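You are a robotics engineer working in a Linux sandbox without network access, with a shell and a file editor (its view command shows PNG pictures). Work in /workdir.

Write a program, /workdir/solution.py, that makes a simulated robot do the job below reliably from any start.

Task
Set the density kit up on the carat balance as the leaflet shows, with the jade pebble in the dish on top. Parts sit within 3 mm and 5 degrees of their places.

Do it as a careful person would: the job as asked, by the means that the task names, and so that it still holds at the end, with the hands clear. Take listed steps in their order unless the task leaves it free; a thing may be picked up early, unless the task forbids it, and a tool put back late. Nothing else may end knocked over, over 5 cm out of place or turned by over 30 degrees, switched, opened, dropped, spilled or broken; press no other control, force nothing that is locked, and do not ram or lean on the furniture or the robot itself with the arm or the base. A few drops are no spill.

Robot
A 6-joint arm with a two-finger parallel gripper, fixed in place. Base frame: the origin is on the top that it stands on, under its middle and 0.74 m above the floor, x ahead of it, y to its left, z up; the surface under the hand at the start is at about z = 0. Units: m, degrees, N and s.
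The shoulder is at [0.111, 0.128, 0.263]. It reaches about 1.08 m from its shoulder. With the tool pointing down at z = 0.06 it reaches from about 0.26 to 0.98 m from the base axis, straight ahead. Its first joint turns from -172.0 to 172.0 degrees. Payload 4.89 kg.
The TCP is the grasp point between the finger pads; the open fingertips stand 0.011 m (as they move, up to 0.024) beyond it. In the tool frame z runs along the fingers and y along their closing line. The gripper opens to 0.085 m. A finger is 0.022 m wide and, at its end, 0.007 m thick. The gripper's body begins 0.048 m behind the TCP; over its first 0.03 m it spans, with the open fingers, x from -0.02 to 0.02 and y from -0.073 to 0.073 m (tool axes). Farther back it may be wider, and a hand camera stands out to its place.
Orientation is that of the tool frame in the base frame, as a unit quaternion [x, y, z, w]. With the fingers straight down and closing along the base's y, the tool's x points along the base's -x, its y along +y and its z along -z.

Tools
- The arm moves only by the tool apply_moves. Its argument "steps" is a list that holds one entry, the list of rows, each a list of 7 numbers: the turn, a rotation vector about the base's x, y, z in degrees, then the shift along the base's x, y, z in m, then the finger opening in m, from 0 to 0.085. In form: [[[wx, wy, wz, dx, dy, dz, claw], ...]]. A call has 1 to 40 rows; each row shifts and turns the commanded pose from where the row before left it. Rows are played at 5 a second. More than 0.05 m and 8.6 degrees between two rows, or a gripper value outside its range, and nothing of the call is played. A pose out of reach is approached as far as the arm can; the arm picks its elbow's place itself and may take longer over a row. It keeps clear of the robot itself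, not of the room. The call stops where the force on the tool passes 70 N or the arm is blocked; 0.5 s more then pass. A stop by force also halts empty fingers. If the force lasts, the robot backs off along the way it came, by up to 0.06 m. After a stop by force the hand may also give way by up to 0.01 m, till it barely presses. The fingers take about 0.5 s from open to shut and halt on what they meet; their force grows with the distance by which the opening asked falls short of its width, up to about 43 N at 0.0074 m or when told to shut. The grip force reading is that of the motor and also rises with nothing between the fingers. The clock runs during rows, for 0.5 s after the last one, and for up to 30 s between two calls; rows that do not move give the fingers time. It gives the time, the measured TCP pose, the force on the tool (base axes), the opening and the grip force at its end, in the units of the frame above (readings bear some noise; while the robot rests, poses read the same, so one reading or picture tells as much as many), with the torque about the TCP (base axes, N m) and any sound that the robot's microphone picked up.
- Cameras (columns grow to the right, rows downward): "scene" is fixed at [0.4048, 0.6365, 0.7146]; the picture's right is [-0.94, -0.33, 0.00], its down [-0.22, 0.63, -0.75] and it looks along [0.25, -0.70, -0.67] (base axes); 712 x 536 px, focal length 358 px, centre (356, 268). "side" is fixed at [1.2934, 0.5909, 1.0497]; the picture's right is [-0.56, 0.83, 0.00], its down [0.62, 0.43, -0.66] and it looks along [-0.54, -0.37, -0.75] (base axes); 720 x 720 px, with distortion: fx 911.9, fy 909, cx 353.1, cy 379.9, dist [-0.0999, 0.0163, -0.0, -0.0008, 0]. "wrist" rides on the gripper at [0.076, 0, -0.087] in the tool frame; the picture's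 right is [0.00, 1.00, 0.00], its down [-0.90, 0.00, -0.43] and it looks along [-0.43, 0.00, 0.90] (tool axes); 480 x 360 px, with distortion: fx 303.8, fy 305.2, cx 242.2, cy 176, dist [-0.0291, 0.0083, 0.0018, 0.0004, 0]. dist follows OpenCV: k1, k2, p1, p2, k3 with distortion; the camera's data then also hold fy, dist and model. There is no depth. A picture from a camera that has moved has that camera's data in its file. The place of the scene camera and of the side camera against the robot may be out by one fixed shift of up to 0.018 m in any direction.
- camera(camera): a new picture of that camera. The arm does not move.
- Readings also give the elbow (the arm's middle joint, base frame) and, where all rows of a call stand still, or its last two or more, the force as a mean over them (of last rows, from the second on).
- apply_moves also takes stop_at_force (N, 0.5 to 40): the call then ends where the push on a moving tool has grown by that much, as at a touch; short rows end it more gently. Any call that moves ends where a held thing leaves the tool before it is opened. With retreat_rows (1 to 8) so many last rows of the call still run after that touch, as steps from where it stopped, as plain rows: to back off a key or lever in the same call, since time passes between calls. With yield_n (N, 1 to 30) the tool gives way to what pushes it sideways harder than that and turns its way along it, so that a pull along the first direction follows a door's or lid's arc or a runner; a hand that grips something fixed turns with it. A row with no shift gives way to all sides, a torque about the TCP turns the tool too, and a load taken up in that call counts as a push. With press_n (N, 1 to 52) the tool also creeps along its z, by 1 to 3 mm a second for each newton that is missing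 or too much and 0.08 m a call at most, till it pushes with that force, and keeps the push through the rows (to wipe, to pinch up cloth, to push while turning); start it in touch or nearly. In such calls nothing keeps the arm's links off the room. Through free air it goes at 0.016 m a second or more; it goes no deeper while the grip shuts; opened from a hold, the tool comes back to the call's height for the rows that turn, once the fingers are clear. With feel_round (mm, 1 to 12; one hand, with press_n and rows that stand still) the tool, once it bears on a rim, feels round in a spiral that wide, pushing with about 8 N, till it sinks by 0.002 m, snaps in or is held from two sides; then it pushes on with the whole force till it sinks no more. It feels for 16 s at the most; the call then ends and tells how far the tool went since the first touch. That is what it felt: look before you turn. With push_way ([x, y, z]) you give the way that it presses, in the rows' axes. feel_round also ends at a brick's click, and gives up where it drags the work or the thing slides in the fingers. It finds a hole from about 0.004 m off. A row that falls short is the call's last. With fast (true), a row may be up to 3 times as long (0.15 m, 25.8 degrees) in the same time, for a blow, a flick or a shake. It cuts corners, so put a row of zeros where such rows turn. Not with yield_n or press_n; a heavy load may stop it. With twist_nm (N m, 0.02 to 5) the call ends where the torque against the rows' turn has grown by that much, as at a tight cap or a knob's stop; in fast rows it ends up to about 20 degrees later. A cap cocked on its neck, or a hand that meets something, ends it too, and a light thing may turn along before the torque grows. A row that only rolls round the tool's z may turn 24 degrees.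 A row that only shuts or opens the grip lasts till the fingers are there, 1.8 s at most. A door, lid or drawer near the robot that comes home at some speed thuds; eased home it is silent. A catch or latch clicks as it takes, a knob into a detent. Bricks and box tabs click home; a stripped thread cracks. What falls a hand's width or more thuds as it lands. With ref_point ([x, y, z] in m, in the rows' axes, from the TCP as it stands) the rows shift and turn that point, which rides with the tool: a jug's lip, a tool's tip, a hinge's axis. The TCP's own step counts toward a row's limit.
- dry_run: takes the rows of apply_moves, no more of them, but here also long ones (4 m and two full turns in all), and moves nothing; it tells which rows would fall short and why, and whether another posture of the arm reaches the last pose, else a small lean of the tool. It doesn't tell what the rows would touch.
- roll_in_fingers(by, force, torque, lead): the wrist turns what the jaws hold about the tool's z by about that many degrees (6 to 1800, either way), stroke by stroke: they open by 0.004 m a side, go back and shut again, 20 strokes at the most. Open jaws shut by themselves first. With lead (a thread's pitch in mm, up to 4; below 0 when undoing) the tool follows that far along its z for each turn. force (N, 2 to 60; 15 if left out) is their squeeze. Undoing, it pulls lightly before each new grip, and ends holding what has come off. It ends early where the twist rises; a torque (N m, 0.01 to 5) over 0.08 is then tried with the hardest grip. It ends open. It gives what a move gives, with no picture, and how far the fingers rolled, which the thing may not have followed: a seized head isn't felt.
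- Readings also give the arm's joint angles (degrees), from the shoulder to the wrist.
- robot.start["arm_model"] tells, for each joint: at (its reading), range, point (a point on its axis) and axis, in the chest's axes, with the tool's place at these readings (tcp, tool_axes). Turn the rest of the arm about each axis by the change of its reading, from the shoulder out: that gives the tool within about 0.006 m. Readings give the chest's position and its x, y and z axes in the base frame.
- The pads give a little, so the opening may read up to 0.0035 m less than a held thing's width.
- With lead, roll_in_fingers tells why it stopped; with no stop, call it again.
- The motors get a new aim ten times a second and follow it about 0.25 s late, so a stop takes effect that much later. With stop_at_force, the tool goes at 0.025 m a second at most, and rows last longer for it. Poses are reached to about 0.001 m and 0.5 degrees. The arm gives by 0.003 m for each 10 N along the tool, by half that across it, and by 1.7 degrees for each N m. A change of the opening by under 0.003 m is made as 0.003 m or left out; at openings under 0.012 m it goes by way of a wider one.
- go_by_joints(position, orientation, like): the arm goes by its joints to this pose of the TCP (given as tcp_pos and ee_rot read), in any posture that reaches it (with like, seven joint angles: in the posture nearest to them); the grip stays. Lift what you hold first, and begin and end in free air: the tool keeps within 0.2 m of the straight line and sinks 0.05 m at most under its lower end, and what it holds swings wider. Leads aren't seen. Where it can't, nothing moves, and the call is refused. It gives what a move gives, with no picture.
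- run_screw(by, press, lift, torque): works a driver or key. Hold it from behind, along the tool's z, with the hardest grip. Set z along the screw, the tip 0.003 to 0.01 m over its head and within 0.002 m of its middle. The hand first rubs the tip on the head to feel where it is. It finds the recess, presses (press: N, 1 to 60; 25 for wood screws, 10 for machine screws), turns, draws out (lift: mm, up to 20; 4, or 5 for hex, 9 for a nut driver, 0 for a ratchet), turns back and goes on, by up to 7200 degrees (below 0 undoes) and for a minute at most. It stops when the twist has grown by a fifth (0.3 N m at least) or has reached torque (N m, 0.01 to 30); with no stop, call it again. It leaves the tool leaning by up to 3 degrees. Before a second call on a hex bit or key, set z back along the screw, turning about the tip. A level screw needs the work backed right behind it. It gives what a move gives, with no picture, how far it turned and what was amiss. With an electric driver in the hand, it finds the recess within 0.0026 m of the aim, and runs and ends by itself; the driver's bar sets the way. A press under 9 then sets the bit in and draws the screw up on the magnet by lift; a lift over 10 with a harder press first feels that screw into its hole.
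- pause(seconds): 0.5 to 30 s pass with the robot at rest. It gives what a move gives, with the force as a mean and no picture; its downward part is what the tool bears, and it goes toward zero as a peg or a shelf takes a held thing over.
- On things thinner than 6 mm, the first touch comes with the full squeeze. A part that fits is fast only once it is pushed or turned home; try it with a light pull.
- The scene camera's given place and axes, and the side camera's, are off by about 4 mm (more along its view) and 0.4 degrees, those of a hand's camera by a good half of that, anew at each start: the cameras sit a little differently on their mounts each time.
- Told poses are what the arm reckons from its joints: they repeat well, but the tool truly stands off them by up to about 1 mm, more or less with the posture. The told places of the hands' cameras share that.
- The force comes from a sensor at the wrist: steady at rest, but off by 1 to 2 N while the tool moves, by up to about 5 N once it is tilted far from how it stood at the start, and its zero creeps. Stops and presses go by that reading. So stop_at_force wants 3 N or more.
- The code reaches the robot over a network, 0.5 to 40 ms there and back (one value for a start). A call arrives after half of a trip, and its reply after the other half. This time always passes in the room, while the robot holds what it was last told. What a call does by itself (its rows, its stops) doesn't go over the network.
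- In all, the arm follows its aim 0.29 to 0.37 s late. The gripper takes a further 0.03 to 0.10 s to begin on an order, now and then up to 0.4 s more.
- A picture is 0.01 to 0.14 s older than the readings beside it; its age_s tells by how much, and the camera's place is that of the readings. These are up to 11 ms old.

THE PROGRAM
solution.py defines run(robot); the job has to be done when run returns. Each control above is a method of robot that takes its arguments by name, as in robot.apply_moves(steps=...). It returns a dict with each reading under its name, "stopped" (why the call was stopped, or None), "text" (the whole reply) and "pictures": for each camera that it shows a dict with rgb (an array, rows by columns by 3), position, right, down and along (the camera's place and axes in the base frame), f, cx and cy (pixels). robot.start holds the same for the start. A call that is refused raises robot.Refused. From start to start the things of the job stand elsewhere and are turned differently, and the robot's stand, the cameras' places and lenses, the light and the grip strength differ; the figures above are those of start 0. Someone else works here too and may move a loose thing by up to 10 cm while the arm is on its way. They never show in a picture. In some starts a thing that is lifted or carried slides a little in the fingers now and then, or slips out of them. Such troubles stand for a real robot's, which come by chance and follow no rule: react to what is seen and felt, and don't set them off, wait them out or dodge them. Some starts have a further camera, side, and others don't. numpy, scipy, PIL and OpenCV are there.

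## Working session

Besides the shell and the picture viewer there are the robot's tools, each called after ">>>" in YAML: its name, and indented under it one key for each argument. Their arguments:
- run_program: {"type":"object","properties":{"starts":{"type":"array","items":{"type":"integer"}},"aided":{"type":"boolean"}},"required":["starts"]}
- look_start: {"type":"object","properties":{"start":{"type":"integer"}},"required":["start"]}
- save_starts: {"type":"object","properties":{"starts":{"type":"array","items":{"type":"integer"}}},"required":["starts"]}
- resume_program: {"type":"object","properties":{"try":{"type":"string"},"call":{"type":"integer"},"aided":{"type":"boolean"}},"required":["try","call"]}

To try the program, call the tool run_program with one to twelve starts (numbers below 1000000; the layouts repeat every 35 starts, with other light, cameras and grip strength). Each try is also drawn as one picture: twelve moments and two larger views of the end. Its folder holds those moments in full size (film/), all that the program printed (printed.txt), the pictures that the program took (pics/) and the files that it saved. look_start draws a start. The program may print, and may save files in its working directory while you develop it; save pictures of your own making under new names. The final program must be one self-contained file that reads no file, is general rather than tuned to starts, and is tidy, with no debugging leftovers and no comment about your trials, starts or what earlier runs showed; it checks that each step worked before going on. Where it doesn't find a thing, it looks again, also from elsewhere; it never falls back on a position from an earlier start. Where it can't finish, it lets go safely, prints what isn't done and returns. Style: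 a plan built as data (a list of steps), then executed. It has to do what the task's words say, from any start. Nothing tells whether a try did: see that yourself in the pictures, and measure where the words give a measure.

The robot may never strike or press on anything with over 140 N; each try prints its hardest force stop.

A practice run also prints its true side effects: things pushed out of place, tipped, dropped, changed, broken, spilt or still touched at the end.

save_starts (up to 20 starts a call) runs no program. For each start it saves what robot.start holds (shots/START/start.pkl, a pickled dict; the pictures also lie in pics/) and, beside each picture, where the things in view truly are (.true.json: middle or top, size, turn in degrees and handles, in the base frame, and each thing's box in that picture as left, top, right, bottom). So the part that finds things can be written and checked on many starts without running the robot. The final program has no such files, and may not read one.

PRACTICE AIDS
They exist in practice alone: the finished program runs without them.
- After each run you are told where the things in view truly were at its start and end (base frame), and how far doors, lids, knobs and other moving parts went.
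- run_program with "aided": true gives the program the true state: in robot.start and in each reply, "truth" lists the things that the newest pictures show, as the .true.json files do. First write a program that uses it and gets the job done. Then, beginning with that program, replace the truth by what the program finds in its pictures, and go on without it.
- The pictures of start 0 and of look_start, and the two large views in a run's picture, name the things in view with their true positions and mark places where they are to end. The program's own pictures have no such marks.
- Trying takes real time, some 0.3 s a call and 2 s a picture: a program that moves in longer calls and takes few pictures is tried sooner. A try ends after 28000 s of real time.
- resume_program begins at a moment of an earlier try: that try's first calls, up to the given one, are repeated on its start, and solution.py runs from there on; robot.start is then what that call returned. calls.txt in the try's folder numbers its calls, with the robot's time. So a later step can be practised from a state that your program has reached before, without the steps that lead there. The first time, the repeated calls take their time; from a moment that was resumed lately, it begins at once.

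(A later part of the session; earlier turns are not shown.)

```bash
cd /workdir && cat src/i_pick.py src/i_ride.py
```

```text
# ---------------------------------------------------------------- choosing a grip

DEAD_END = 100.0


@dataclass
class Move:
    """A grip, and the pose to take the part to."""
    cost: float
    grip: Grip
    target: np.ndarray
    to_seat: bool = False


def backed(tool):
    """The tool pose drawn back along the fingers."""
    return tool @ pose((0, 0, -0.04))


def way_in(name, T, tool):
    """Tool poses from above the part at T down to this one; the last stretch runs along the fingers."""
    back = backed(tool)
    top = shifted(back, UP * max(heights(SHAPES[name].balls, T)[1] + 0.04 - back[2, 3], 0.005))
    return line(top, back) + line(back, tool)[1:]


def lean_cost(grip, T):
    """What the tool's lean speaks against this grip on a part at T; inf if it is too much or the table is in the way."""
    tool = T @ grip.pose
    lean = np.arccos(np.clip(-tool[2, 2], -1, 1))
    if lean > 66 * DEG or abs(tool[2, 1]) > 0.65 or heights(grip.hand, tool)[0] < 0.001:
        return np.inf
    return (lean / (25 * DEG)) ** 2 + 20 * tool[2, 1] ** 2


def grips_for(step, T, manners):
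    """The grips that the part at T and the table leave room for, with the tool's lean counted in their cost."""
    grips = [dataclasses.replace(grip, cost=grip.cost + lean_cost(grip, T)) for grip in grips_on(step, T, manners)]
    return [grip for grip in grips if np.isfinite(grip.cost)
            and SHAPES[step.part].gap(moved_balls(hand_balls(grip.width + 0.004), grip.pose)) > -0.0015]


def free_twist(name, grip):
    """How a part is turned on its target: a round one till the jaws close along x, the pebble till the tool is upright."""
    if name == PEBBLE:
        return pose(SHAPES[name].middle, rotvec(TOOL_DOWN @ inverse(grip.pose))) @ pose(-SHAPES[name].middle)
    return flat(yaw=0 if SHAPES[name].period else -np.arctan2(grip.pose[1, 1], grip.pose[0, 1]))


def stopovers(name, T):
    """The ways to lay the part down that bring it nearer to upright than it is at T, the nearest first."""
    shape = SHAPES[name]
    return sorted((lie for lie in shape.lies + shape.tips if tilt_of(lie) < tilt_of(T) - 15 * DEG), key=tilt_of)


def as_it_lies(name, T):
    """The way to lay the part down that is nearest to how it is at T."""
    shape = SHAPES[name]
    same = [lie for lie in shape.lies if abs(tilt_of(lie) - tilt_of(T)) < 15 * DEG
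            and (not shape.period or np.abs(lie[2, :3]) @ np.abs(T[2, :3]) > np.cos(15 * DEG))]
    return same[0] if same else shape.laid(T if shape.period else pose(turn=(tilt_of(T), 0, 0)))


class Picker(Finder):
    """Chooses grips and places that leave room for the hand and the arm."""

    def rise(self, name, T):
        """How far the part at T has to go up to be above the things near it."""
        near = np.vstack([moved_balls(SHAPES[other].balls, P) for other, P in self.places.items() if other not in (name, LEAFLET)])
        near = near[np.linalg.norm(near[:, :2] - carry(T, SHAPES[name].middle)[:2], axis=1) < 0.16]
        return max((near[:, 2] + near[:, 3]).max(initial=0) + 0.02 - heights(SHAPES[name].balls, T)[0], 0.03)

    def room_cost(self, name, T, grip, solids):
        """What speaks against this grip on the part at T, on the way in and straight up with it; inf if it can't be had."""
        tool = T @ grip.pose
        way, rise = way_in(name, T, tool)[::-2], UP * self.rise(name, T)
        poses = np.array(way + line(tool, shifted(tool, rise), 0.015) + line(way[-1], shifted(backed(tool), 0.5 * rise), 0.015))
        joints, fine, links, _ = self.arm.solve(poses)
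        if not fine[poses[:, 2, 3] < max(way[-1][2, 3], tool[2, 3] + 0.05) + MM].all() or heights(links[0], np.eye(4))[0] < 0.015:
            return np.inf
        poses, joints, cramped = poses[fine], joints[fine], 2 * (not fine.all())
        hand = np.vstack([moved_balls(hand_balls(grip.opening), inverse(T) @ step) for step in way])
        if SHAPES[name].gap(hand) < 0.0015 or (gap := self.arm.clearance(poses, grip.hand, solids).min()) < 0.0015:
            return np.inf
        stretch = max(0.0, 1 - joints[:, 2].min() / (35 * DEG))
        roll = max(0.0, np.abs(joints[:, 5]).max() / PI - 0.8)
        failures = sum(np.linalg.norm((tool - old)[:2, 3]) < 0.06 and apart(tool, old)[1] < 20 * DEG for old in self.balked)
        return 1.5 * max(0.0, 1 - gap / 0.015) + 2 * stretch + cramped + roll + 1.5 * failures

    def choose(self, name, T, grips, targets):
        """The best move by one of the grips that takes the part from T to one of the targets; else None."""
        options = []
        for grip in grips:
            twist = free_twist(name, grip)
            ends = [(cost, target @ twist) for target in targets if np.isfinite(cost := lean_cost(grip, target @ twist))]
            if ends:
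                rolls = self.arm.solve(np.array([T] + [end for _, end in ends]) @ grip.pose)[0][:, 5]
                for (cost, end), roll in zip(ends, rolls[1:]):
                    from_behind = max(0.0, -self.bench[:3, 1] @ end[:3, :3] @ (grip.pose[:3, 3] - SHAPES[name].middle))
                    options.append(Move(grip.cost + cost + 0.1 * abs(roll - rolls[0]) + 10 * from_behind, grip, end))
        solids, best, known = Solids(self.solids([name])), Move(np.inf, None, None), {}
        for move in sorted(options, key=lambda move: move.cost):
            if move.cost > best.cost - 0.1:
                break
            if move.grip.room_cost is None:
                move.grip.room_cost = self.room_cost(name, T, move.grip, solids)
            move.cost += move.grip.room_cost
            if move.cost < best.cost - 0.1:
                key = (*np.round(move.target @ move.grip.pose, 4).flat, move.grip.opening)
                if key not in known:
                    known[key] = self.room_cost(name, move.target, move.grip, solids)
                move.cost += known[key]
                best = min(best, move, key=lambda move: move.cost)
        return best if best.grip else None

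    def seats(self, step):
        """The poses in which the part may be let go over its seat."""
        turns = np.arange(0, 2 * PI - 1e-6, SHAPES[step.part].period or 15 * DEG)
        return [self.places[step.onto] @ flat(z=step.height + step.drop, yaw=turn) for turn in turns]

    def free_spots(self, name, near, lie):
        """Spots clear of the rest, in easy reach and near this point: for each the poses of a part that lies as given."""
        grid = np.array([(u, v, 0.02) for u in np.arange(-0.42, 0.43, 0.03) for v in np.arange(-0.12, 0.16, 0.03)])
        grid = carry(self.bench, grid)
        plate, half, _ = PLATE
        room = Solids([(plate, half + 0.1 * UP, False)] + self.things([name])).distance(grid)
        strain = np.maximum(np.abs(np.linalg.norm(grid[:, :2], axis=1) - 0.57) - 0.2, 0)
        worth = np.minimum(room, 0.11) - 0.05 * np.linalg.norm((grid - near)[:, :2], axis=1) - 0.3 * strain
        need = np.linalg.norm(carry(lie, SHAPES[name].edges[:, :3])[:, :2], axis=1).max() + 0.015
        spots = []
        for index in np.argsort(-worth):
            if room[index] > max(need, 0.06) and len(spots) < 5 and all(np.linalg.norm(grid[index] - s) > 0.08 for s in spots):
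                spots.append(grid[index])
        lies = [lie] if tilt_of(lie) < 0.01 else [lie, SHAPES[name].laid(lie @ flat(yaw=PI))]
        return [[flat(*spot[:2], 0, turn) @ one for one in lies for turn in np.arange(12) * PI / 6] for spot in spots]

    def next_move(self, step, T, manners=EASY, ahead=True, may_seat=True):
        """The move for the part at T: to its seat, else to a stop on the table; None if no grip serves.

        A stop is chosen, looking one move ahead, so that the part can be brought on from there.
        """
        name, grips = step.part, grips_for(step, T, manners)
        move = may_seat and self.choose(name, T, grips, self.seats(step))
        if move:
            return dataclasses.replace(move, to_seat=True)
        for lie in stopovers(name, T) + [as_it_lies(name, T)] * ahead:
            moves = []
            for poses in self.free_spots(name, T[:3, 3], lie):
                if not ahead and (move := self.choose(name, T, grips, poses)):
                    return move
                for alike in [poses[turn::12] for turn in range(12)] * ahead:
                    if move := self.choose(name, T, grips, alike):
                        onward = self.next_move(step, move.target, ahead=False)
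                        moves.append(dataclasses.replace(move, cost=move.cost + (onward.cost if onward else DEAD_END)))
                if any(move.cost < DEAD_END for move in moves):
                    break
            if moves:
                return min(moves, key=lambda move: move.cost)
        return None


# ---------------------------------------------------------------- carrying

class Relief:
    """A map of how high the things on the table stand."""

    def __init__(self, balls, cell=0.002):
        self.corner, self.cell = balls[:, :2].min(0) - 0.1, cell
        self.map = np.full(self._cells(balls[:, :2].max(0) + 0.1)[::-1], 0.005, np.float32)
        for ball in balls[np.argsort(balls[:, 2] + balls[:, 3])]:
            cv2.circle(self.map, self._cells(ball[:2]).tolist(), round(ball[3] / cell), ball[2] + ball[3], -1)

    def _cells(self, points):
        return np.round((points - self.corner) / self.cell).astype(int)

    def lowest(self, Ts, balls):
        """The tool poses, moved up or down till these tool balls just clear the things."""
        centres, out = balls_at(Ts, balls), Ts.copy()
        cells = np.clip(self._cells(centres[..., :2]), 0, np.array(self.map.shape[::-1]) - 1)
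        reach, under = np.ceil(balls[:, 3] / self.cell).astype(int), np.zeros(cells.shape[:2])
        for size in np.unique(reach).tolist():
            wide = cv2.dilate(self.map, cv2.getStructuringElement(cv2.MORPH_ELLIPSE, (2 * size + 1,) * 2))
            under[:, reach == size] = wide[cells[:, reach == size, 1], cells[:, reach == size, 0]]
        out[:, 2, 3] += (under + balls[:, 3] - centres[..., 2]).max(1)
        return out


def grown(balls, by):
    return balls + (0, 0, 0, by)


def cheapest_way(points, risk, start, goal):
    """The cells of a grid from start to goal along which length times risk adds up to the least; else None."""
    queue, reached = [(0.0, start, [])], set()
    while queue:
        cost, cell, trail = heapq.heappop(queue)
        if cell == goal:
            return trail + [cell]
        if cell not in reached:
            reached.add(cell)
            for near in itertools.product(*(range(max(at - 1, 0), min(at + 2, size)) for at, size in zip(cell, risk.shape))):
                if near not in reached and np.isfinite(risk[near] + risk[cell]):
                    length = np.linalg.norm(points[near] - points[cell]) + MM
                    heapq.heappush(queue, (cost + length * (risk[near] + risk[cell]), near, trail + [cell]))
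    return None


def over_hills(path, slope=1.5):
    """The path raised where needed, so that it climbs and sinks by this slope at most, and a little early."""
    along = np.cumsum([0] + [np.linalg.norm((B - A)[:2, 3]) + 0.08 * apart(A, B)[1] for A, B in zip(path, path[1:])])
    out = path.copy()
    out[:, 2, 3] = (path[:, 2, 3] - slope * np.maximum(np.abs(along - along[:, None]) - 0.008, 0)).max(1)
    return out


class Carrier(Picker):
    """Carries a part low over the table and away from its edges, so that no harm comes of a fall."""

    def gate(self, B, relief, balls):
        """The lowest pose over the relief from which a straight move, down or between the frame's posts, leads to B."""
        offsets = [(0, 0, 0)] + [(0, side * far, 0) for side in SIDES for far in (0.035, 0.07)]
        offsets = np.array(offsets) @ self.places[BALANCE][:3, :3].T * (1, 1, 0)
        gates = relief.lowest(np.array([shifted(B, offset) for offset in offsets]), balls)
        gates[:, 2, 3] = np.maximum(gates[:, 2, 3], B[2, 3])
        solids = Solids(self.solids())
        for index in np.argsort(gates[:, 2, 3] + 0.5 * np.linalg.norm(offsets, axis=1)):
            if index == 0 or self.arm.clearance(line(gates[index], B), self.balls(), solids).min() > 0.005:
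                return gates[index]

    def lanes(self, A, B):
        """A grid round the way from A to B: its size, the cells of A and B, and a function that gives the cells' tool poses."""
        middle = carry(self.in_hand, SHAPES[self.held].middle)
        start, ahead = carry(A, middle), (carry(B, middle) - carry(A, middle)) * (1, 1, 0)
        count = int(max(np.linalg.norm(ahead) / 0.02, apart(A, B)[1] / (8 * DEG), 4))
        turns = self.arm.turned(A, B, np.linspace(0, 1, 201))

        def poses(cells):
            share, aside = (cells[:, :1] - 4) / count, (cells[:, 1:] - 10) * 0.02
            Ts = np.tile(np.eye(4), (len(cells), 1, 1))
            Ts[:, :3, :3] = turns[np.round(np.interp(share[:, 0], (0.05, 0.8), (0, 200))).astype(int)]
            Ts[:, :3, 3] = start + share * ahead + aside * np.cross(UP, unit(ahead)) - Ts[:, :3, :3] @ middle
            return Ts

        return (count + 9, 21), (4, 10), (4 + count, 10), poses

    def low_way(self, B):
        """A path round and just over the things, from above the tool's pose to near B; else None."""
        load = moved_balls(SHAPES[self.held].balls, self.in_hand)
        balls = grown(self.balls(), 0.011)
        relief = Relief(np.vstack([grown(moved_balls(SHAPES[name].balls, T), 0 if name in (BALANCE, *self.seated) else 0.013)
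                                   for name, T in self.places.items()]))
        end = self.gate(B, relief, grown(balls, 0.003))
        size, first, last, poses = self.lanes(self.tool, end)
        Ts = relief.lowest(poses(np.indices(size).reshape(2, -1).T), grown(balls, 0.003))
        loads = balls_at(Ts, load)[..., :3]
        inside = (TABLE_HALF - np.abs(carry(inverse(self.bench), loads.mean(1))[:, :2] - TABLE_MIDDLE)).min(1)
        risk = (0.03 + loads[..., 2].min(1)) * (1 + 3 * np.exp(-inside / 0.08))
        back = [box(span(2), (-1, CLUTTER), (0, 0.1), self.bench)] + self.room
        room = self.arm.clearance(Ts, self.balls()[::3], Solids(back + self.things(set(self.places) - {LEAFLET})))
        risk = np.where(room > 0.005, risk + 20 * np.maximum(0.025 - room, 0), np.inf).reshape(size)
        solids = Solids([TABLE] + back + self.things())
        for _ in range(6):
            cells = cheapest_way(loads.mean(1).reshape(*size, 3), risk, first, last)
            if cells is None:
                break
            cells = np.repeat(np.array([first, *cells, last], float), 4, axis=0)
            cells = ndimage.gaussian_filter1d(cells, 2.5, 0, mode='nearest', truncate=2.8)
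            path = relief.lowest(poses(cells), balls)
            path[[0, -1], 2, 3] = np.maximum(path[[0, -1], 2, 3], (self.tool[2, 3], end[2, 3]))
            path = over_hills(path)
            tight = self.arm.clearance(path, self.balls(), solids) < 0.005
            if not tight.any():
                return [*path, end] if self.in_reach(line(self.tool, path[0]) + [*path, end]) else None
            risk[tuple(np.round(cells[tight]).astype(int).T)] = np.inf
        return None

    def carry_over(self, place):
        """Takes the held part to where a straight move leads to this pose: the low way, or else over everything."""
        name, B = self.held, place @ inverse(self.in_hand)
        all_known = not self.lost and len(self.places) == len(SHAPES) - 1
        path = self.low_way(B) if all_known else None
        self.note('way', name, 'high' if path is None else f'low {[round(heights(self.balls(), T)[0] * 1000) for T in path[::-8][::-1]]}')
        if path is None:
            self.ascend(self.overhead(self.tool, self.rise(name, self.tool @ self.in_hand)))
            self.go(self.overhead(B, self.rise(name, place)))
        else:
            self.ascend(path[0])
            self.follow([self.tool, *path], CARRY)
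```

```bash
cd /workdir && cat src/j_job.py
```

```text
# ---------------------------------------------------------------- doing the job

AS_GRIPPED = np.array([1.5 * MM, 1.0 * MM, 0.1 * MM, 0.2 * DEG, 0.2 * DEG, 0.25 * DEG])
SAGGING = np.array([1.5 * MM, 0.5 * MM, 0.7 * MM, 0.2 * DEG, 1.0 * DEG, 0.15 * DEG])
SLID = np.array([0.004, 0.001, 0.004, 1.0 * DEG, 5 * DEG, 1.5 * DEG])
BEARER = np.array([MM, MM, 0.1 * MM, 0.03 * DEG, 0.03 * DEG, 0.3 * DEG])


def squared_up(before, planned):
    """A part's pose in the tool frame once the pads have centred it and turned its faces flat against them."""
    off = before @ inverse(planned)
    return pose(off[:3, 3] * (1, 0, 1), rotvec(off) * (0, 1, 0)) @ planned


def next_nudge(misses):
    """The sideways offset from the measured seat that is likeliest to go in.

    misses are the offsets, with their heights, at which the part met a rim. Rims are bevelled: deeper means nearer.
    """
    grid = np.stack(np.meshgrid(*[np.linspace(-3, 3, 31) * MM] * 2), -1)
    belief = np.exp(-0.5 * (grid ** 2).sum(2) / (1.1 * MM) ** 2)
    if misses:
        distance = np.linalg.norm(grid[:, :, None] - np.array(misses)[:, :2], axis=3)
        unexplained = np.array(misses)[:, 2] - np.minimum(distance, 0.0025)
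        belief *= (1 - 0.75 * np.exp(-(distance / (1.1 * MM)) ** 4)).prod(2)
        belief *= np.exp(-0.5 * len(misses) * unexplained.var(2) / (0.8 * MM) ** 2)
    return np.r_[grid.reshape(-1, 2)[np.argmax(ndimage.gaussian_filter(belief, 3))], 0]


class Job(Carrier):
    """Moves the parts one by one."""

    def __init__(self, robot, plan):
        super().__init__(robot)
        self.plan = plan
        self.grasp, self.taken_from, self.held_width, self.anchor = None, np.eye(4), 0.0, np.eye(4)
        self.fallen, self.pushed, self.lag = set(), None, 0.0015

    # ---- taking

    def take(self, step, grip):
        """Grips the part and lifts it a little."""
        name, T = step.part, self.places[step.part]
        way, rise = way_in(name, T, T @ grip.pose), self.rise(name, T)
        self.grip(grip.opening)
        self.go(self.overhead(way[0], rise - (way[0] - way[-1])[2, 3]))
        self.confirm(name)
        self.move(way[0], CARRY)
        T = self.confirm(name)
        way = way_in(name, T, T @ grip.pose)
        self.settle(way[0], tries=1)
        if not self.play(timed(way, NEAR), stop_at_force=5):
            self.balked.append(way[-1])
            raise Trouble(f'the fingers met something on their way down to the {name}')
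        self.settle(T @ grip.pose, tries=2)
        self.grip(grip.width - step.squeeze)
        self.note('gripped', name, None)
        if not -0.006 < self.width - grip.width < 0.006 or self.width < self.claw + 0.0015:
            self.grip(grip.opening)
            self.balked.append(way[-1])
            raise Trouble(f"the jaws didn't close on the {name}")
        self.held, self.grasp, self.held_width, self.taken_from = name, grip, self.width, self.places.pop(name)
        self.in_hand = self.anchor = squared_up(inverse(self.tool) @ T, inverse(grip.pose))
        self.move(shifted(self.tool, UP * 0.015), NEAR / 2)
        self.check_hand()

    def holding(self):
        return self.width > max(self.held_width - 0.004, (self.held_width + self.claw) / 2)

    def check_hand(self):
        """Makes sure that the part is still in the fingers, and measures how it sits there. Returns the view."""
        if not self.holding():
            raise Trouble(f'the {self.held} is no longer in the fingers')
        view = self.look()
        if self.held != PEBBLE:
            self.measure_in_hand(view)
        return view

    def measure_in_hand(self, view):
        """The anchor is how the part was gripped. It moves only where the picture clearly shows that the part has slid.

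        The bridge is held by one end and sags a little.
        """
        name, near = self.held, copy.copy(view)
        near.tool = np.eye(4)
        others = Solids(placed(self.things(kind='blockers'), inverse(view.tool)))
        sags, slack = ((0, 0.8 * DEG, -0.8 * DEG), SAGGING) if name == BRIDGE else ((0,), AS_GRIPPED)
        found = best_of(measure(name, pose(turn=(0, sag, 0)) @ self.anchor, [near], slack, others) for sag in sags)
        self.note('in hand', name, found)
        if found.support < 0.76:
            slides = np.arange(-0.012, 0.0121, 0.004)
            slid = grope(name, around(self.anchor, slides, (0,), slides + 0.002, np.arange(-12, 13, 6) * DEG), [near], SLID, others)
            self.note('in hand?', name, slid)
            if slid.support > max(found.support + 0.12, 0.52) and slid.merit > found.merit:
                found, self.anchor = slid, slid.pose
                self.note('event', name, 'slid')
        if found.support > 0.4:
            self.in_hand = found.pose

    # ---- putting

    def bring(self, place):
        """Moves the held part straight to this pose, if the hand has room there."""
        goal = place @ inverse(self.in_hand)
        if self.arm.clearance(line(self.tool, goal), self.grasp.hand, Solids([TABLE] + self.solids())).min() < -0.002:
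            raise Trouble(f'the {self.held} has slid so far that the hand has no room')
        self.move(goal, stop_at_force=8)

    def lower(self, place, force=4):
        """Lowers the held part straight down to the height of this pose. False if it touches before."""
        down = place[2, 3] - (self.tool @ self.in_hand)[2, 3]
        return self.play(timed(line(self.tool, shifted(self.tool, UP * down)), CREEP), stop_at_force=force)

    def aim_at(self, step, target):
        """The target, after the held part and the thing that is to bear it have been measured in one picture."""
        view, T = self.check_hand(), self.places[step.onto]
        found = fit(SHAPES[step.onto], T, [view], BEARER, (4, 3, 2, 1.5, 1.5), self.blockers([step.onto]))
        self.note('target', step.onto, found)
        if found.seen > 0.25 and found.support < 0.3:
            raise Trouble(f"the {step.onto} can't be seen in the same place any more")
        return found.pose @ inverse(T) @ target if found.seen > 0.1 and found.support > 0.45 else target

    def seat(self, step, target):
        """Lowers the held part onto its seat and lets go; where it meets a rim, tries a little to the side."""
        name, misses = step.part, []
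        clear, joint = step.entry + 0.003, (0, 0, step.meets)
        self.carry_over(shifted(target, UP * (step.entry + 0.02)))
        self.aim_at(step, target)
        self.bring(shifted(target, UP * (step.entry + 0.02)))
        self.check_hand()
        while len(misses) < 10:
            self.bring(shifted(target, UP * clear))
            aim = self.aim_at(step, target)
            self.settle(shifted(aim, next_nudge(misses) + UP * clear) @ inverse(self.in_hand), carry(self.in_hand, joint))
            self.note('aligned', name, aim)
            for force in (4, 6, 6):
                before = self.tool[2, 3]
                home = self.lower(aim, force)
                self.note('lowered', name, aim)
                height = misfit(name, self.tool @ self.in_hand, aim)[1]
                if home or height < 0.0015 or before - self.tool[2, 3] < 0.0007:
                    break
            self.check_hand()
            sideways, height, angle = misfit(name, self.tool @ self.in_hand, aim)
            if sideways < 0.003 and height < max(0.002, 0.3 * step.entry) and angle < 4 * DEG:
                return self.release(shifted(aim, -UP * step.drop))
            self.note('event', name, f'not in: {sideways:.4f} {height:.4f} {angle / DEG:.1f}')
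            misses.append(carry(self.tool @ self.in_hand, joint) - carry(aim, joint))
            self.move(shifted(self.tool, UP * (clear + 0.001 - min(height, step.entry))), NEAR / 2)
        raise Trouble(f"the {name} doesn't go onto its seat")

    def set_down(self, place):
        """Lays the held part on the table and lets go."""
        self.carry_over(shifted(place, UP * 0.012))
        self.check_hand()
        self.bring(shifted(place, UP * 0.012))
        self.check_hand()
        self.settle(shifted(place, UP * 0.008) @ inverse(self.in_hand), tries=2)
        self.lower(shifted(place, UP * -0.002))
        self.release(place)

    def release(self, T):
        name, self.held = self.held, None
        self.places[name] = T
        self.grip(self.grasp.opening)
        way = way_in(name, T, self.tool)
        self.move(backed(self.tool), NEAR * 0.7)
        self.ascend(self.raised(self.tool, (way[0] - self.tool)[2, 3] + 0.01))
        self.grip(OPEN)

    # ---- with an empty hand

    def reach_for(self, poses, opening, without):
        """Brings the tool, with the jaws at this opening, to 2 cm behind the one of the poses that suits the arm best."""
        solids, roll = Solids([TABLE] + self.solids([without])), self.arm.solve(self.tool[None])[0][0, 5]
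        costs = []
        for T in poses:
            gap = self.arm.clearance(line(T, backed(T)) + line(backed(T), self.overhead(backed(T))), hand_balls(opening), solids).min()
            costs.append(np.inf if gap < 0.001 else 5 * (1 + T[2, 2]) + 0.1 * abs(self.arm.solve(T[None])[0][0, 5] - roll))
        if not np.isfinite(min(costs)):
            raise Unable(f'there is no room to touch the {without}')
        T = poses[np.argmin(costs)]
        self.go(self.overhead(backed(T)))
        self.grip(opening)
        self.confirm(without)
        self.move(backed(T), CARRY)
        self.move(between(T, backed(T), 0.5), stop_at_force=5)
        return T

    def feel_cup(self):
        """The two ends of the clear cup look alike, so the shut fingers feel whether its upper end is the open one."""
        shape, T = SHAPES[CUP], self.places[CUP]
        turned = T @ pose(2 * shape.middle, (PI, 0, 0))
        upright, upside_down = (T, turned) if T[2, 2] > 0 else (turned, T)
        inside = carry(upright, (0, 0, 0.063))
        poses = [tool_pose(inside, yaw, pitch) @ pose((0, 0, -fingertip(0)))
                 for yaw in np.arange(12) * 30 * DEG for pitch in (0, 20 * DEG, -20 * DEG)]
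        goal = self.reach_for(poses, 0.0, CUP)
        is_open = self.play(timed(line(self.tool, goal), 2 * CREEP), stop_at_force=4)
        self.note('event', CUP, f'felt open={is_open} {apart(self.tool, goal)[0]:.4f}')
        self.places[CUP] = upright if is_open else upside_down
        self.move(backed(goal))
        if is_open:
            self.fallen.discard(CUP)

    def pebble_offset(self):
        """How far the pebble lies from the middle of the dish and of the pan."""
        return (self.places[PEBBLE] - (self.places[DISH] + self.places[BALANCE]) / 2)[:3, 3] * (1, 1, 0)

    def centre_pebble(self):
        """The fingers don't fit into the dish. One of them passes just above its rim and pushes the pebble to the middle.

        The pebble rocks back a little after a push; lag makes up for that.
        """
        dish, T, opening, offset = self.places[DISH], self.places[PEBBLE], 0.05, self.pebble_offset()
        if self.pushed is not None:
            self.lag = np.clip(self.lag + 0.7 * offset @ self.pushed, 0, 0.004)
        self.pushed = unit(offset)
        heading = np.arctan2(offset[1], offset[0])
        radius = np.hypot(*(PEBBLE_RADII * (np.cos(heading - yaw_of(T)), np.sin(heading - yaw_of(T)))))
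        start = np.r_[T[:2, 3], heights(SHAPES[DISH].balls, dish)[1] + 0.0018 + fingertip(opening)]
        start += unit(offset) * (radius - opening / 2 + 0.005)
        end = start - offset - unit(offset) * (0.005 + self.lag)
        start = self.reach_for([tool_pose(start, heading + s * PI / 2) for s in SIDES], opening, PEBBLE)
        self.settle(shifted(start, UP * 0.005), tries=2)
        self.move(start, 2 * CREEP, stop_at_force=3)
        self.move(shifted(start, end - start[:3, 3]), CREEP, stop_at_force=3)
        self.move(shifted(self.tool, 0.003 * unit(offset)), 2 * CREEP)
        self.move(backed(self.tool))

    # ---- after a trouble

    def withdraw(self):
        """Takes the tool up till the hand is above all that stands near it, and opens it if it is empty."""
        ends, solids = (backed(self.tool), shifted(self.tool, UP * 0.04)), Solids(self.solids())
        back, up = (self.arm.clearance(line(self.tool, B)[1:], self.balls(), solids).min() for B in ends)
        if not self.held and back > up + MM and up < 0.01:
            self.move(ends[0])
        near = [heights(SHAPES[name].balls, T)[1] for name, T in self.places.items()
                if name != LEAFLET and np.linalg.norm((T - self.tool)[:2, 3]) < 0.2]
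        self.ascend(self.overhead(self.tool, max(near, default=0) + 0.04 - heights(self.balls(), self.tool)[0]))
        if not self.held:
            self.grip(OPEN)

    def free_hand(self):
        """Gets the hand clear, and sets down what it still holds."""
        self.play([], rest=4)
        if self.held and not self.holding():
            self.note('event', self.held, f'slipped {(self.tool @ self.in_hand)[:3, 3].round(3)}')
            self.places[self.held] = flat(*carry(self.tool @ self.in_hand, SHAPES[self.held].middle)[:2])
            self.lost.add(self.held)
            self.fallen.add(self.held)
            self.held = None
        self.withdraw()
        if self.held:
            self.check_hand()
            name, T = self.held, self.tool @ self.in_hand
            grips = [Grip(inverse(self.in_hand), self.grasp.width, self.grasp.opening, 0.0, 0.0)]
            for lie in [*stopovers(name, self.taken_from), as_it_lies(name, self.taken_from), as_it_lies(name, T)]:
                move = self.choose(name, T, grips, sum(self.free_spots(name, self.taken_from[:3, 3], lie), []))
                if move:
                    return self.set_down(move.target)
            raise Unable(f'there is no room to set the {name} down')

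    def let_go(self):
        """Ends with an empty hand that is clear of everything."""
        for _ in range(3):
            with contextlib.suppress(Trouble, Unable, self.robot.Refused):
                return self.free_hand()
        with contextlib.suppress(Trouble, self.robot.Refused):
            if self.held:
                self.play(timed(line(self.tool, shifted(self.tool, -UP * heights(self.balls(), self.tool)[0])), NEAR), stop_at_force=4)
                self.release(self.tool @ self.in_hand)

    # ---- the steps

    def move_part(self, step):
        """Takes the part to its seat; if no grip serves for that, to a free spot from where one may."""
        name = step.part
        self.locate(name)
        if name == CUP and name in self.fallen and abs(self.places[CUP][2, 2]) > 0.9:
            self.feel_cup()
        if self.on_seat(step, self.places[name]):
            return self.seated.append(name)
        T, may_seat = self.places[name], name != CUP or name not in self.fallen
        move = self.next_move(step, T, EASY, may_seat=may_seat) or self.next_move(step, T, TIGHT, may_seat=may_seat)
        if move is None:
            raise Unable(f'there is no room to grip the {name}')
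        self.note('chosen' if move.to_seat else 'event', name, move.grip, '' if move.to_seat else f'regrasp {tilt_of(move.target) / DEG:.0f}')
        self.take(step, move.grip)
        if not move.to_seat:
            return self.set_down(move.target)
        self.seat(step, move.target)
        self.seated.append(name)
        self.review()

    def review(self):
        """Looks at the parts seated so far from the top down, and strikes off those that aren't on their seats."""
        while self.seated:
            step = self.plan[len(self.seated) - 1]
            if self.is_seated(step, self.look_at(step.part, 3)) is not False:
                return
            self.note('event', step.part, 'not seated')
            self.seated.pop()

    def carry_out(self):
        plan, tries, pushes, troubled = self.plan, collections.Counter(), 0, False
        while troubled or len(self.seated) < len(plan) or (np.linalg.norm(self.pebble_offset()) > 0.0018 and pushes < 7):
            step = plan[min(len(self.seated), len(plan) - 1)]
            tries[step.part] += 1
            if tries[step.part] > 30:
                raise Unable(f"the {step.part} doesn't get onto its seat")
            try:
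                if troubled:
                    self.free_hand()
                    self.review()
                    troubled = False
                elif PEBBLE in self.seated:
                    pushes += 1
                    self.centre_pebble()
                    self.review()
                else:
                    self.move_part(step)
            except Trouble as trouble:
                print(f'{trouble}; trying again')
                self.note('trouble', step.part, '')
                troubled = True

    def inspect(self):
        """The steps that a last look from all round doesn't show as done."""
        views = self.look_round(carry(self.places[BALANCE], (0, 0, 0.13)), 0.3, 4, self.seated)
        return [step for step in self.plan if self.is_seated(step, views, ASKED) is False]


def run(robot):
    job = Job(robot, PLAN)
    try:
        job.survey()
        job.carry_out()
        undone = job.inspect()
    except (Trouble, Unable, robot.Refused) as reason:
        print(f'Stopped: {reason}.')
        undone = PLAN[len(job.seated):]
    job.let_go()
    for step in undone:
        print(f'Not done: put {step.words}.')
    if not undone:
        print('The density kit is set up, with the pebble in the dish.')
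```

```bash
cd /workdir && cat t_sim.py && cat src/x_debug.py src/x_drop.py && cat ed.py
```

```text
"""kinematic harness: t_sim.py SLIPPROB SEED layouts..."""
from dev import *
import types,io
from multiprocessing import Pool
W=pickle.load(open('worlds.pkl','rb')); PICS=pickle.load(open('shots/0/start.pkl','rb'))
class Robot:
    class Refused(Exception): pass
    def __init__(s,k,p,seed):
        s.start=pickle.load(open(f'shots/{k if k!=7 else 42}/start.pkl','rb')); s.truth={n:T.copy() for n,T in W[k]['places'].items()}; s.p=p; s.rng=np.random.default_rng(seed*100+k)
        s.T=told_pose(s.start); s.w=OPEN; s.held=None; s.log=[]; s.worst=(1,''); s.high=[]; s.rows=0
    def dry_run(s,steps): return {}
    def apply_moves(s,steps,**o):
        j=s.job; stopped=None; chain=[]
        for r in steps[0]:
            s.T=advanced(s.T,r[3:6],np.array(r[:3])*DEG); chain.append(s.T); s.rows+=1
            if s.held and r[6]>s.w+.002: s.truth[s.held]=s.let(s.held,s.T@s.rel); s.held=None
            if not s.held:
                s.w=r[6]
                g=s.pending
                if g and r[6]<g[1].width and apart(s.T,s.truth[g[0]]@g[1].pose)[0]<.002:
                    s.held=g[0]; s.rel=inverse(s.T)@s.truth.pop(g[0]); s.w=g[1].width; s.pending=None
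            elif np.linalg.norm(r[3:6])>.004:
                P=s.T@s.rel; s.high.append(heights(SHAPES[s.held].balls,P)[0])
                if s.rng.random()<s.p/30: s.drop(P); s.w=r[6]; stopped='left'; break
        if np.abs(np.array(steps[0])[:,:6]).max()>0 and not stopped:
            near=[n for n in s.truth if n not in ((s.pending[0],) if s.pending else ())]
            S=Solids([box(span(2),(-1,-.435),(0,2),s.truth[BALANCE])]+[x for n in near for x in placed(SHAPES[n].solids,s.truth[n])]); g=j.arm.clearance(chain,hand_balls(s.w),S,True).min()
            if s.held and np.abs(np.array(steps[0])[:,3:5]).sum()>.03:
                g=min(g,Solids([TABLE]+[x for n in near for x in placed(SHAPES[n].solids,s.truth[n])]).gaps(balls_at(np.array(chain)@s.rel,SHAPES[s.held].balls)).min())
            if g<s.worst[0] and s.doing not in('release','feel','centre'): s.worst=(g,s.doing)
        return dict(tcp_pos=s.T[:3,3].copy(),ee_rot=Rotation.from_matrix(s.T[:3,:3]).as_quat(),gripper_width=s.w,stopped=stopped)
    def let(s,n,T):
        if n==PEBBLE and T[2,3]>.1: return flat(*(T[:2,3]+s.rng.normal(0,.003,2)),T[2,3]-.0066)
        if T[2,3]>.055 and tilt_of(T)<.01: return shifted(T,-UP*.0006)
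        if any(abs(tilt_of(T)-tilt_of(t))<.01 for t in SHAPES[n].tips): return flat(*T[:2,3])
        return shifted(T,-UP*carry(T,SHAPES[n].edges[:,:3])[:,2].min())
    def drop(s,P):
        n=s.held; sh=SHAPES[n]; s.held=None; B=s.truth[BALANCE]
        S=Solids([(PLATE[0],PLATE[1]+.1*UP,False)]+[x for m,T in s.truth.items() for x in placed(SHAPES[m].solids,T)])
        for k in range(999):
            T=flat(*(carry(P,sh.middle)[:2]+s.rng.normal(0,.03+.001*k,2)),0,s.rng.uniform(0,7))@sh.lies[s.rng.integers(len(sh.lies))]
            if S.gaps(moved_balls(sh.balls,T)[None])[0]>0.002 and sh.gap(moved_balls(hand_balls(s.w),inverse(T)@s.T))>.001 and -.2<carry(inverse(B)@T,sh.middle)[1]<.24: break
        s.truth[n]=T; s.log.append(f'drop {n} t{tilt_of(T)/DEG:.0f} {carry(inverse(B)@T,sh.middle)[:2].round(2)}')
class Sim(Job):
    def look(s): return types.SimpleNamespace(eye=(s.tool@s.mount)[:3,3],tool=s.tool.copy())
    def survey(s):
        import dev; B=s.robot.truth[BALANCE]; dev.spot_balance=lambda v:[(1,B)]; dev.fit=lambda sh,T,*a,**k: Fit(T,1,3); dev.View=lambda p: None
        Job.survey(s)
    def shows_balance(s,views,T):
        if len(views)<3: s.robot.log.append(f'FEW balance views {len(views)}')
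        s.bench=s.places[BALANCE]=T; s.room.append(box(span(2),(-1,-.41),(0,2),s.bench)); return True
    def table_sweep(s,views):
        if len(views)<9: s.robot.log.append(f'FEW table views {len(views)}')
    def sight(s,n,*a,**k): return [Fit(s.robot.truth[n],1,3)]
    def refresh(s,*a): pass
    def examine(s,n):
        s.robot.doing='examine'; k=2 if slack_at(s.places[n]) is RESTING else 4
        if len(s.look_at(n,k))<k: s.robot.log.append(f'FEW views {n}')
        s.places[n]=s.robot.truth[n]; return True
    def find_again(s,n):
        s.robot.doing='find'; s.lost.discard(n); s.places[n]=s.robot.truth[n]
        if len(s.look_round(s.places[n][:3,3]*(1,1,0)+.03*UP,.38,4,[n]))<4: s.robot.log.append(f'FEW far views {n}')
        return s.examine(n)
    def confirm(s,n): return s.places[n]
    def measure_in_hand(s,v): pass
    def aim_at(s,step,t): s.check_hand(); return t
    def is_seated(s,step,views,l=0):
        if len(views)<3: s.robot.log.append(f'FEW seat views {step.part}')
        s.places[step.part]=s.robot.truth[step.part]; return s.on_seat(step,s.places[step.part])
    def take(s,step,g): s.robot.doing='take '+step.part; s.robot.pending=(step.part,g); Job.take(s,step,g)
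    def carry_over(s,p): s.robot.doing='carry '+s.held; Job.carry_over(s,p); s.robot.doing='put '+s.held
    def low_way(s,B):
        t=time.process_time(); p=Job.low_way(s,B); s.robot.t=max(getattr(s.robot,'t',0),time.process_time()-t); return p
    def release(s,T): s.robot.doing='release'; Job.release(s,T); s.robot.doing='after'
    def feel_cup(s): s.robot.doing='feel'; Job.feel_cup(s); s.places[CUP]=s.robot.truth[CUP]; s.fallen-={CUP} if s.places[CUP][2,2]>0 else set()
    def centre_pebble(s): s.robot.doing='centre'; Job.centre_pebble(s); s.robot.truth[PEBBLE][:2,3]=s.places[BALANCE][:2,3]; s.robot.doing='after'
    def note(s,what,name,x=None,*m):
        if what=='way' and (x=='high' or VERBOSE): s.robot.log.append(f'{name} {x}')
        if what=='event' and m: s.robot.log.append(f'{m[0]}')
VERBOSE=os.environ.get('V')
def one(a):
    k,p,seed=a; r=Robot(k,p,seed); r.pending=None; r.doing='survey'; j=r.job=Sim(r,PLAN); t=time.time(); out=io.StringIO()
    with contextlib.redirect_stdout(out):
        try: j.survey(); os.environ.get('S') or j.carry_out(); res='ok'
        except (Trouble,Unable) as e: res=f'FAIL {e}'
    tr=collections.Counter(l[:40] for l in out.getvalue().splitlines() if '(left)' not in l)
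    h=np.array(r.high)
    return f'{k} {res} gap {r.worst[0]*1000:.0f} {r.worst[1]} rows {r.rows} carry {len(h)} >.1:{(h>.1).sum()} >.18:{(h>.18).sum()} {getattr(r,"t",0):.1f}s {dict(tr) or ""} '+'; '.join(r.log)
if __name__=='__main__':
    ks=[int(a) for a in sys.argv[3:]] or range(35)
    with Pool(2) as P:
        for o in P.imap(one,[(k,float(sys.argv[1]),int(sys.argv[2])) for k in ks]): print(o,flush=True)


import pickle, traceback, time
np.set_printoptions(suppress=True, linewidth=170)
LOG = []
_look = Rig.look
def look(self):
    v = _look(self)
    LOG.append(('view', {k: x for k, x in vars(v).items() if k != 'light'}, self.mount.copy(), dict(self.places), self.held, self.in_hand.copy(), self.width))
    return v
Rig.look = look
def short(T): return f'{(T[:3,3]*1000).round(1)} y{yaw_of(T)/DEG:.1f} t{tilt_of(T)/DEG:.1f}'
def diff(A, B): return f'd{((A[:3,3]-B[:3,3])*1000).round(1)} r{(rotvec(A[:3,:3]@B[:3,:3].T)/DEG).round(1)}'
CALLS = [0]
def note(self, what, name, x, *more):
    if what == 'reply':
        self.reply = x; CALLS[0] += 1
        n = sum(e[0] == 'view' for e in LOG)
        open('moves.txt', 'a').write(f"{CALLS[0]+n} n{len(name)} d{(name[:,3:6].sum(0)*1000).round(1)} r{name[:,:3].sum(0).round(1)} c{name[-1,6]:.4f} -> {(self.tool[:3,3]*1000).round(1)} w{x['gripper_width']} F{x['force']} {str(x['stopped'])[:40]}\n")
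        return
    n = sum(e[0] == 'view' for e in LOG)
    t = f'[{n-1}|{CALLS[0]+n}] {what} {name} '
    if isinstance(x, Fit):
        ref = self.anchor if what[:7] == 'in hand' else self.places.get(name)
        t += f's{x.support:.2f} n{x.seen:.1f} c{x.tinted:.1f} ' + (diff(x.pose, ref) if ref is not None and what not in ('seek','seated') else short(x.pose))
    elif isinstance(x, Grip):
        T = self.places[name] @ x.pose
        t += f'at {(x.pose[:3,3]*1000).round()} w{x.width} o{x.opening:.3f} lean {np.arccos(-T[2,2])/DEG:.0f} cost {x.cost:.1f}'
    elif what in ('aligned', 'lowered'):
        t += diff(self.tool @ self.in_hand, x) + f" F{self.reply.get('mean force', self.reply['force'])} {str(self.reply['stopped'])[:18]}"
    elif x is None:
        t += f"w{self.width} claw{self.claw:.4f} f{self.reply['gripper_force']} F{self.reply['force']}"
    else: t += str(x)
    if what == 'calibrate':
        X = inverse(MOUNT) @ self.mount; t += f' mount {(X[:3,3]*1000).round(1)} {(rotvec(X)/DEG).round(2)}'
    t += ' '.join(['', *map(str, more)])
    LOG.append(('note', t, x.pose if isinstance(x, (Fit, Grip)) else x))
    open('notes.txt', 'a').write(t + '\n')
    if what in ('gone', 'event') and 'slid' not in t: print(t[:90])
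Rig.note = note
_run = run
def run(robot):
    try: _run(robot)
    except Exception: print(traceback.format_exc()[-600:])
    pickle.dump(dict(log=LOG, start={k: v for k, v in robot.start.items() if k != 'pictures'}), open('log.pkl', 'wb'))


# development only: lets each listed part go once in mid-carry, to practise the recovery
import random
DROPS = {FRAME: 1, BRIDGE: 1, CUP: 1, HANGER: 1, DISH: 1, PEBBLE: 1}
_follow = Rig.follow
def follow(self, path, speed, **options):
    if self.held and speed == CARRY and DROPS.get(self.held):
        DROPS[self.held] -= 1
        rows = timed(path, speed)
        k = random.randint(1, max(1, int(len(rows) * 0.9)))
        self.play(rows[:k], rest=0)
        claw, self.claw = self.claw, min(self.width + 0.014, OPEN)
        self.play(rows[k:k + 2], rest=2)
        self.grip(claw)
        raise Trouble('dropped')
    return _follow(self, path, speed, **options)
Rig.follow = follow
def sub(f,a,b,n=1):
    f='/workdir/src/'+f
    s=open(f).read(); assert a in s,(f,a); open(f,'w').write(s.replace(a,b) if n==0 else s.replace(a,b,n))
```

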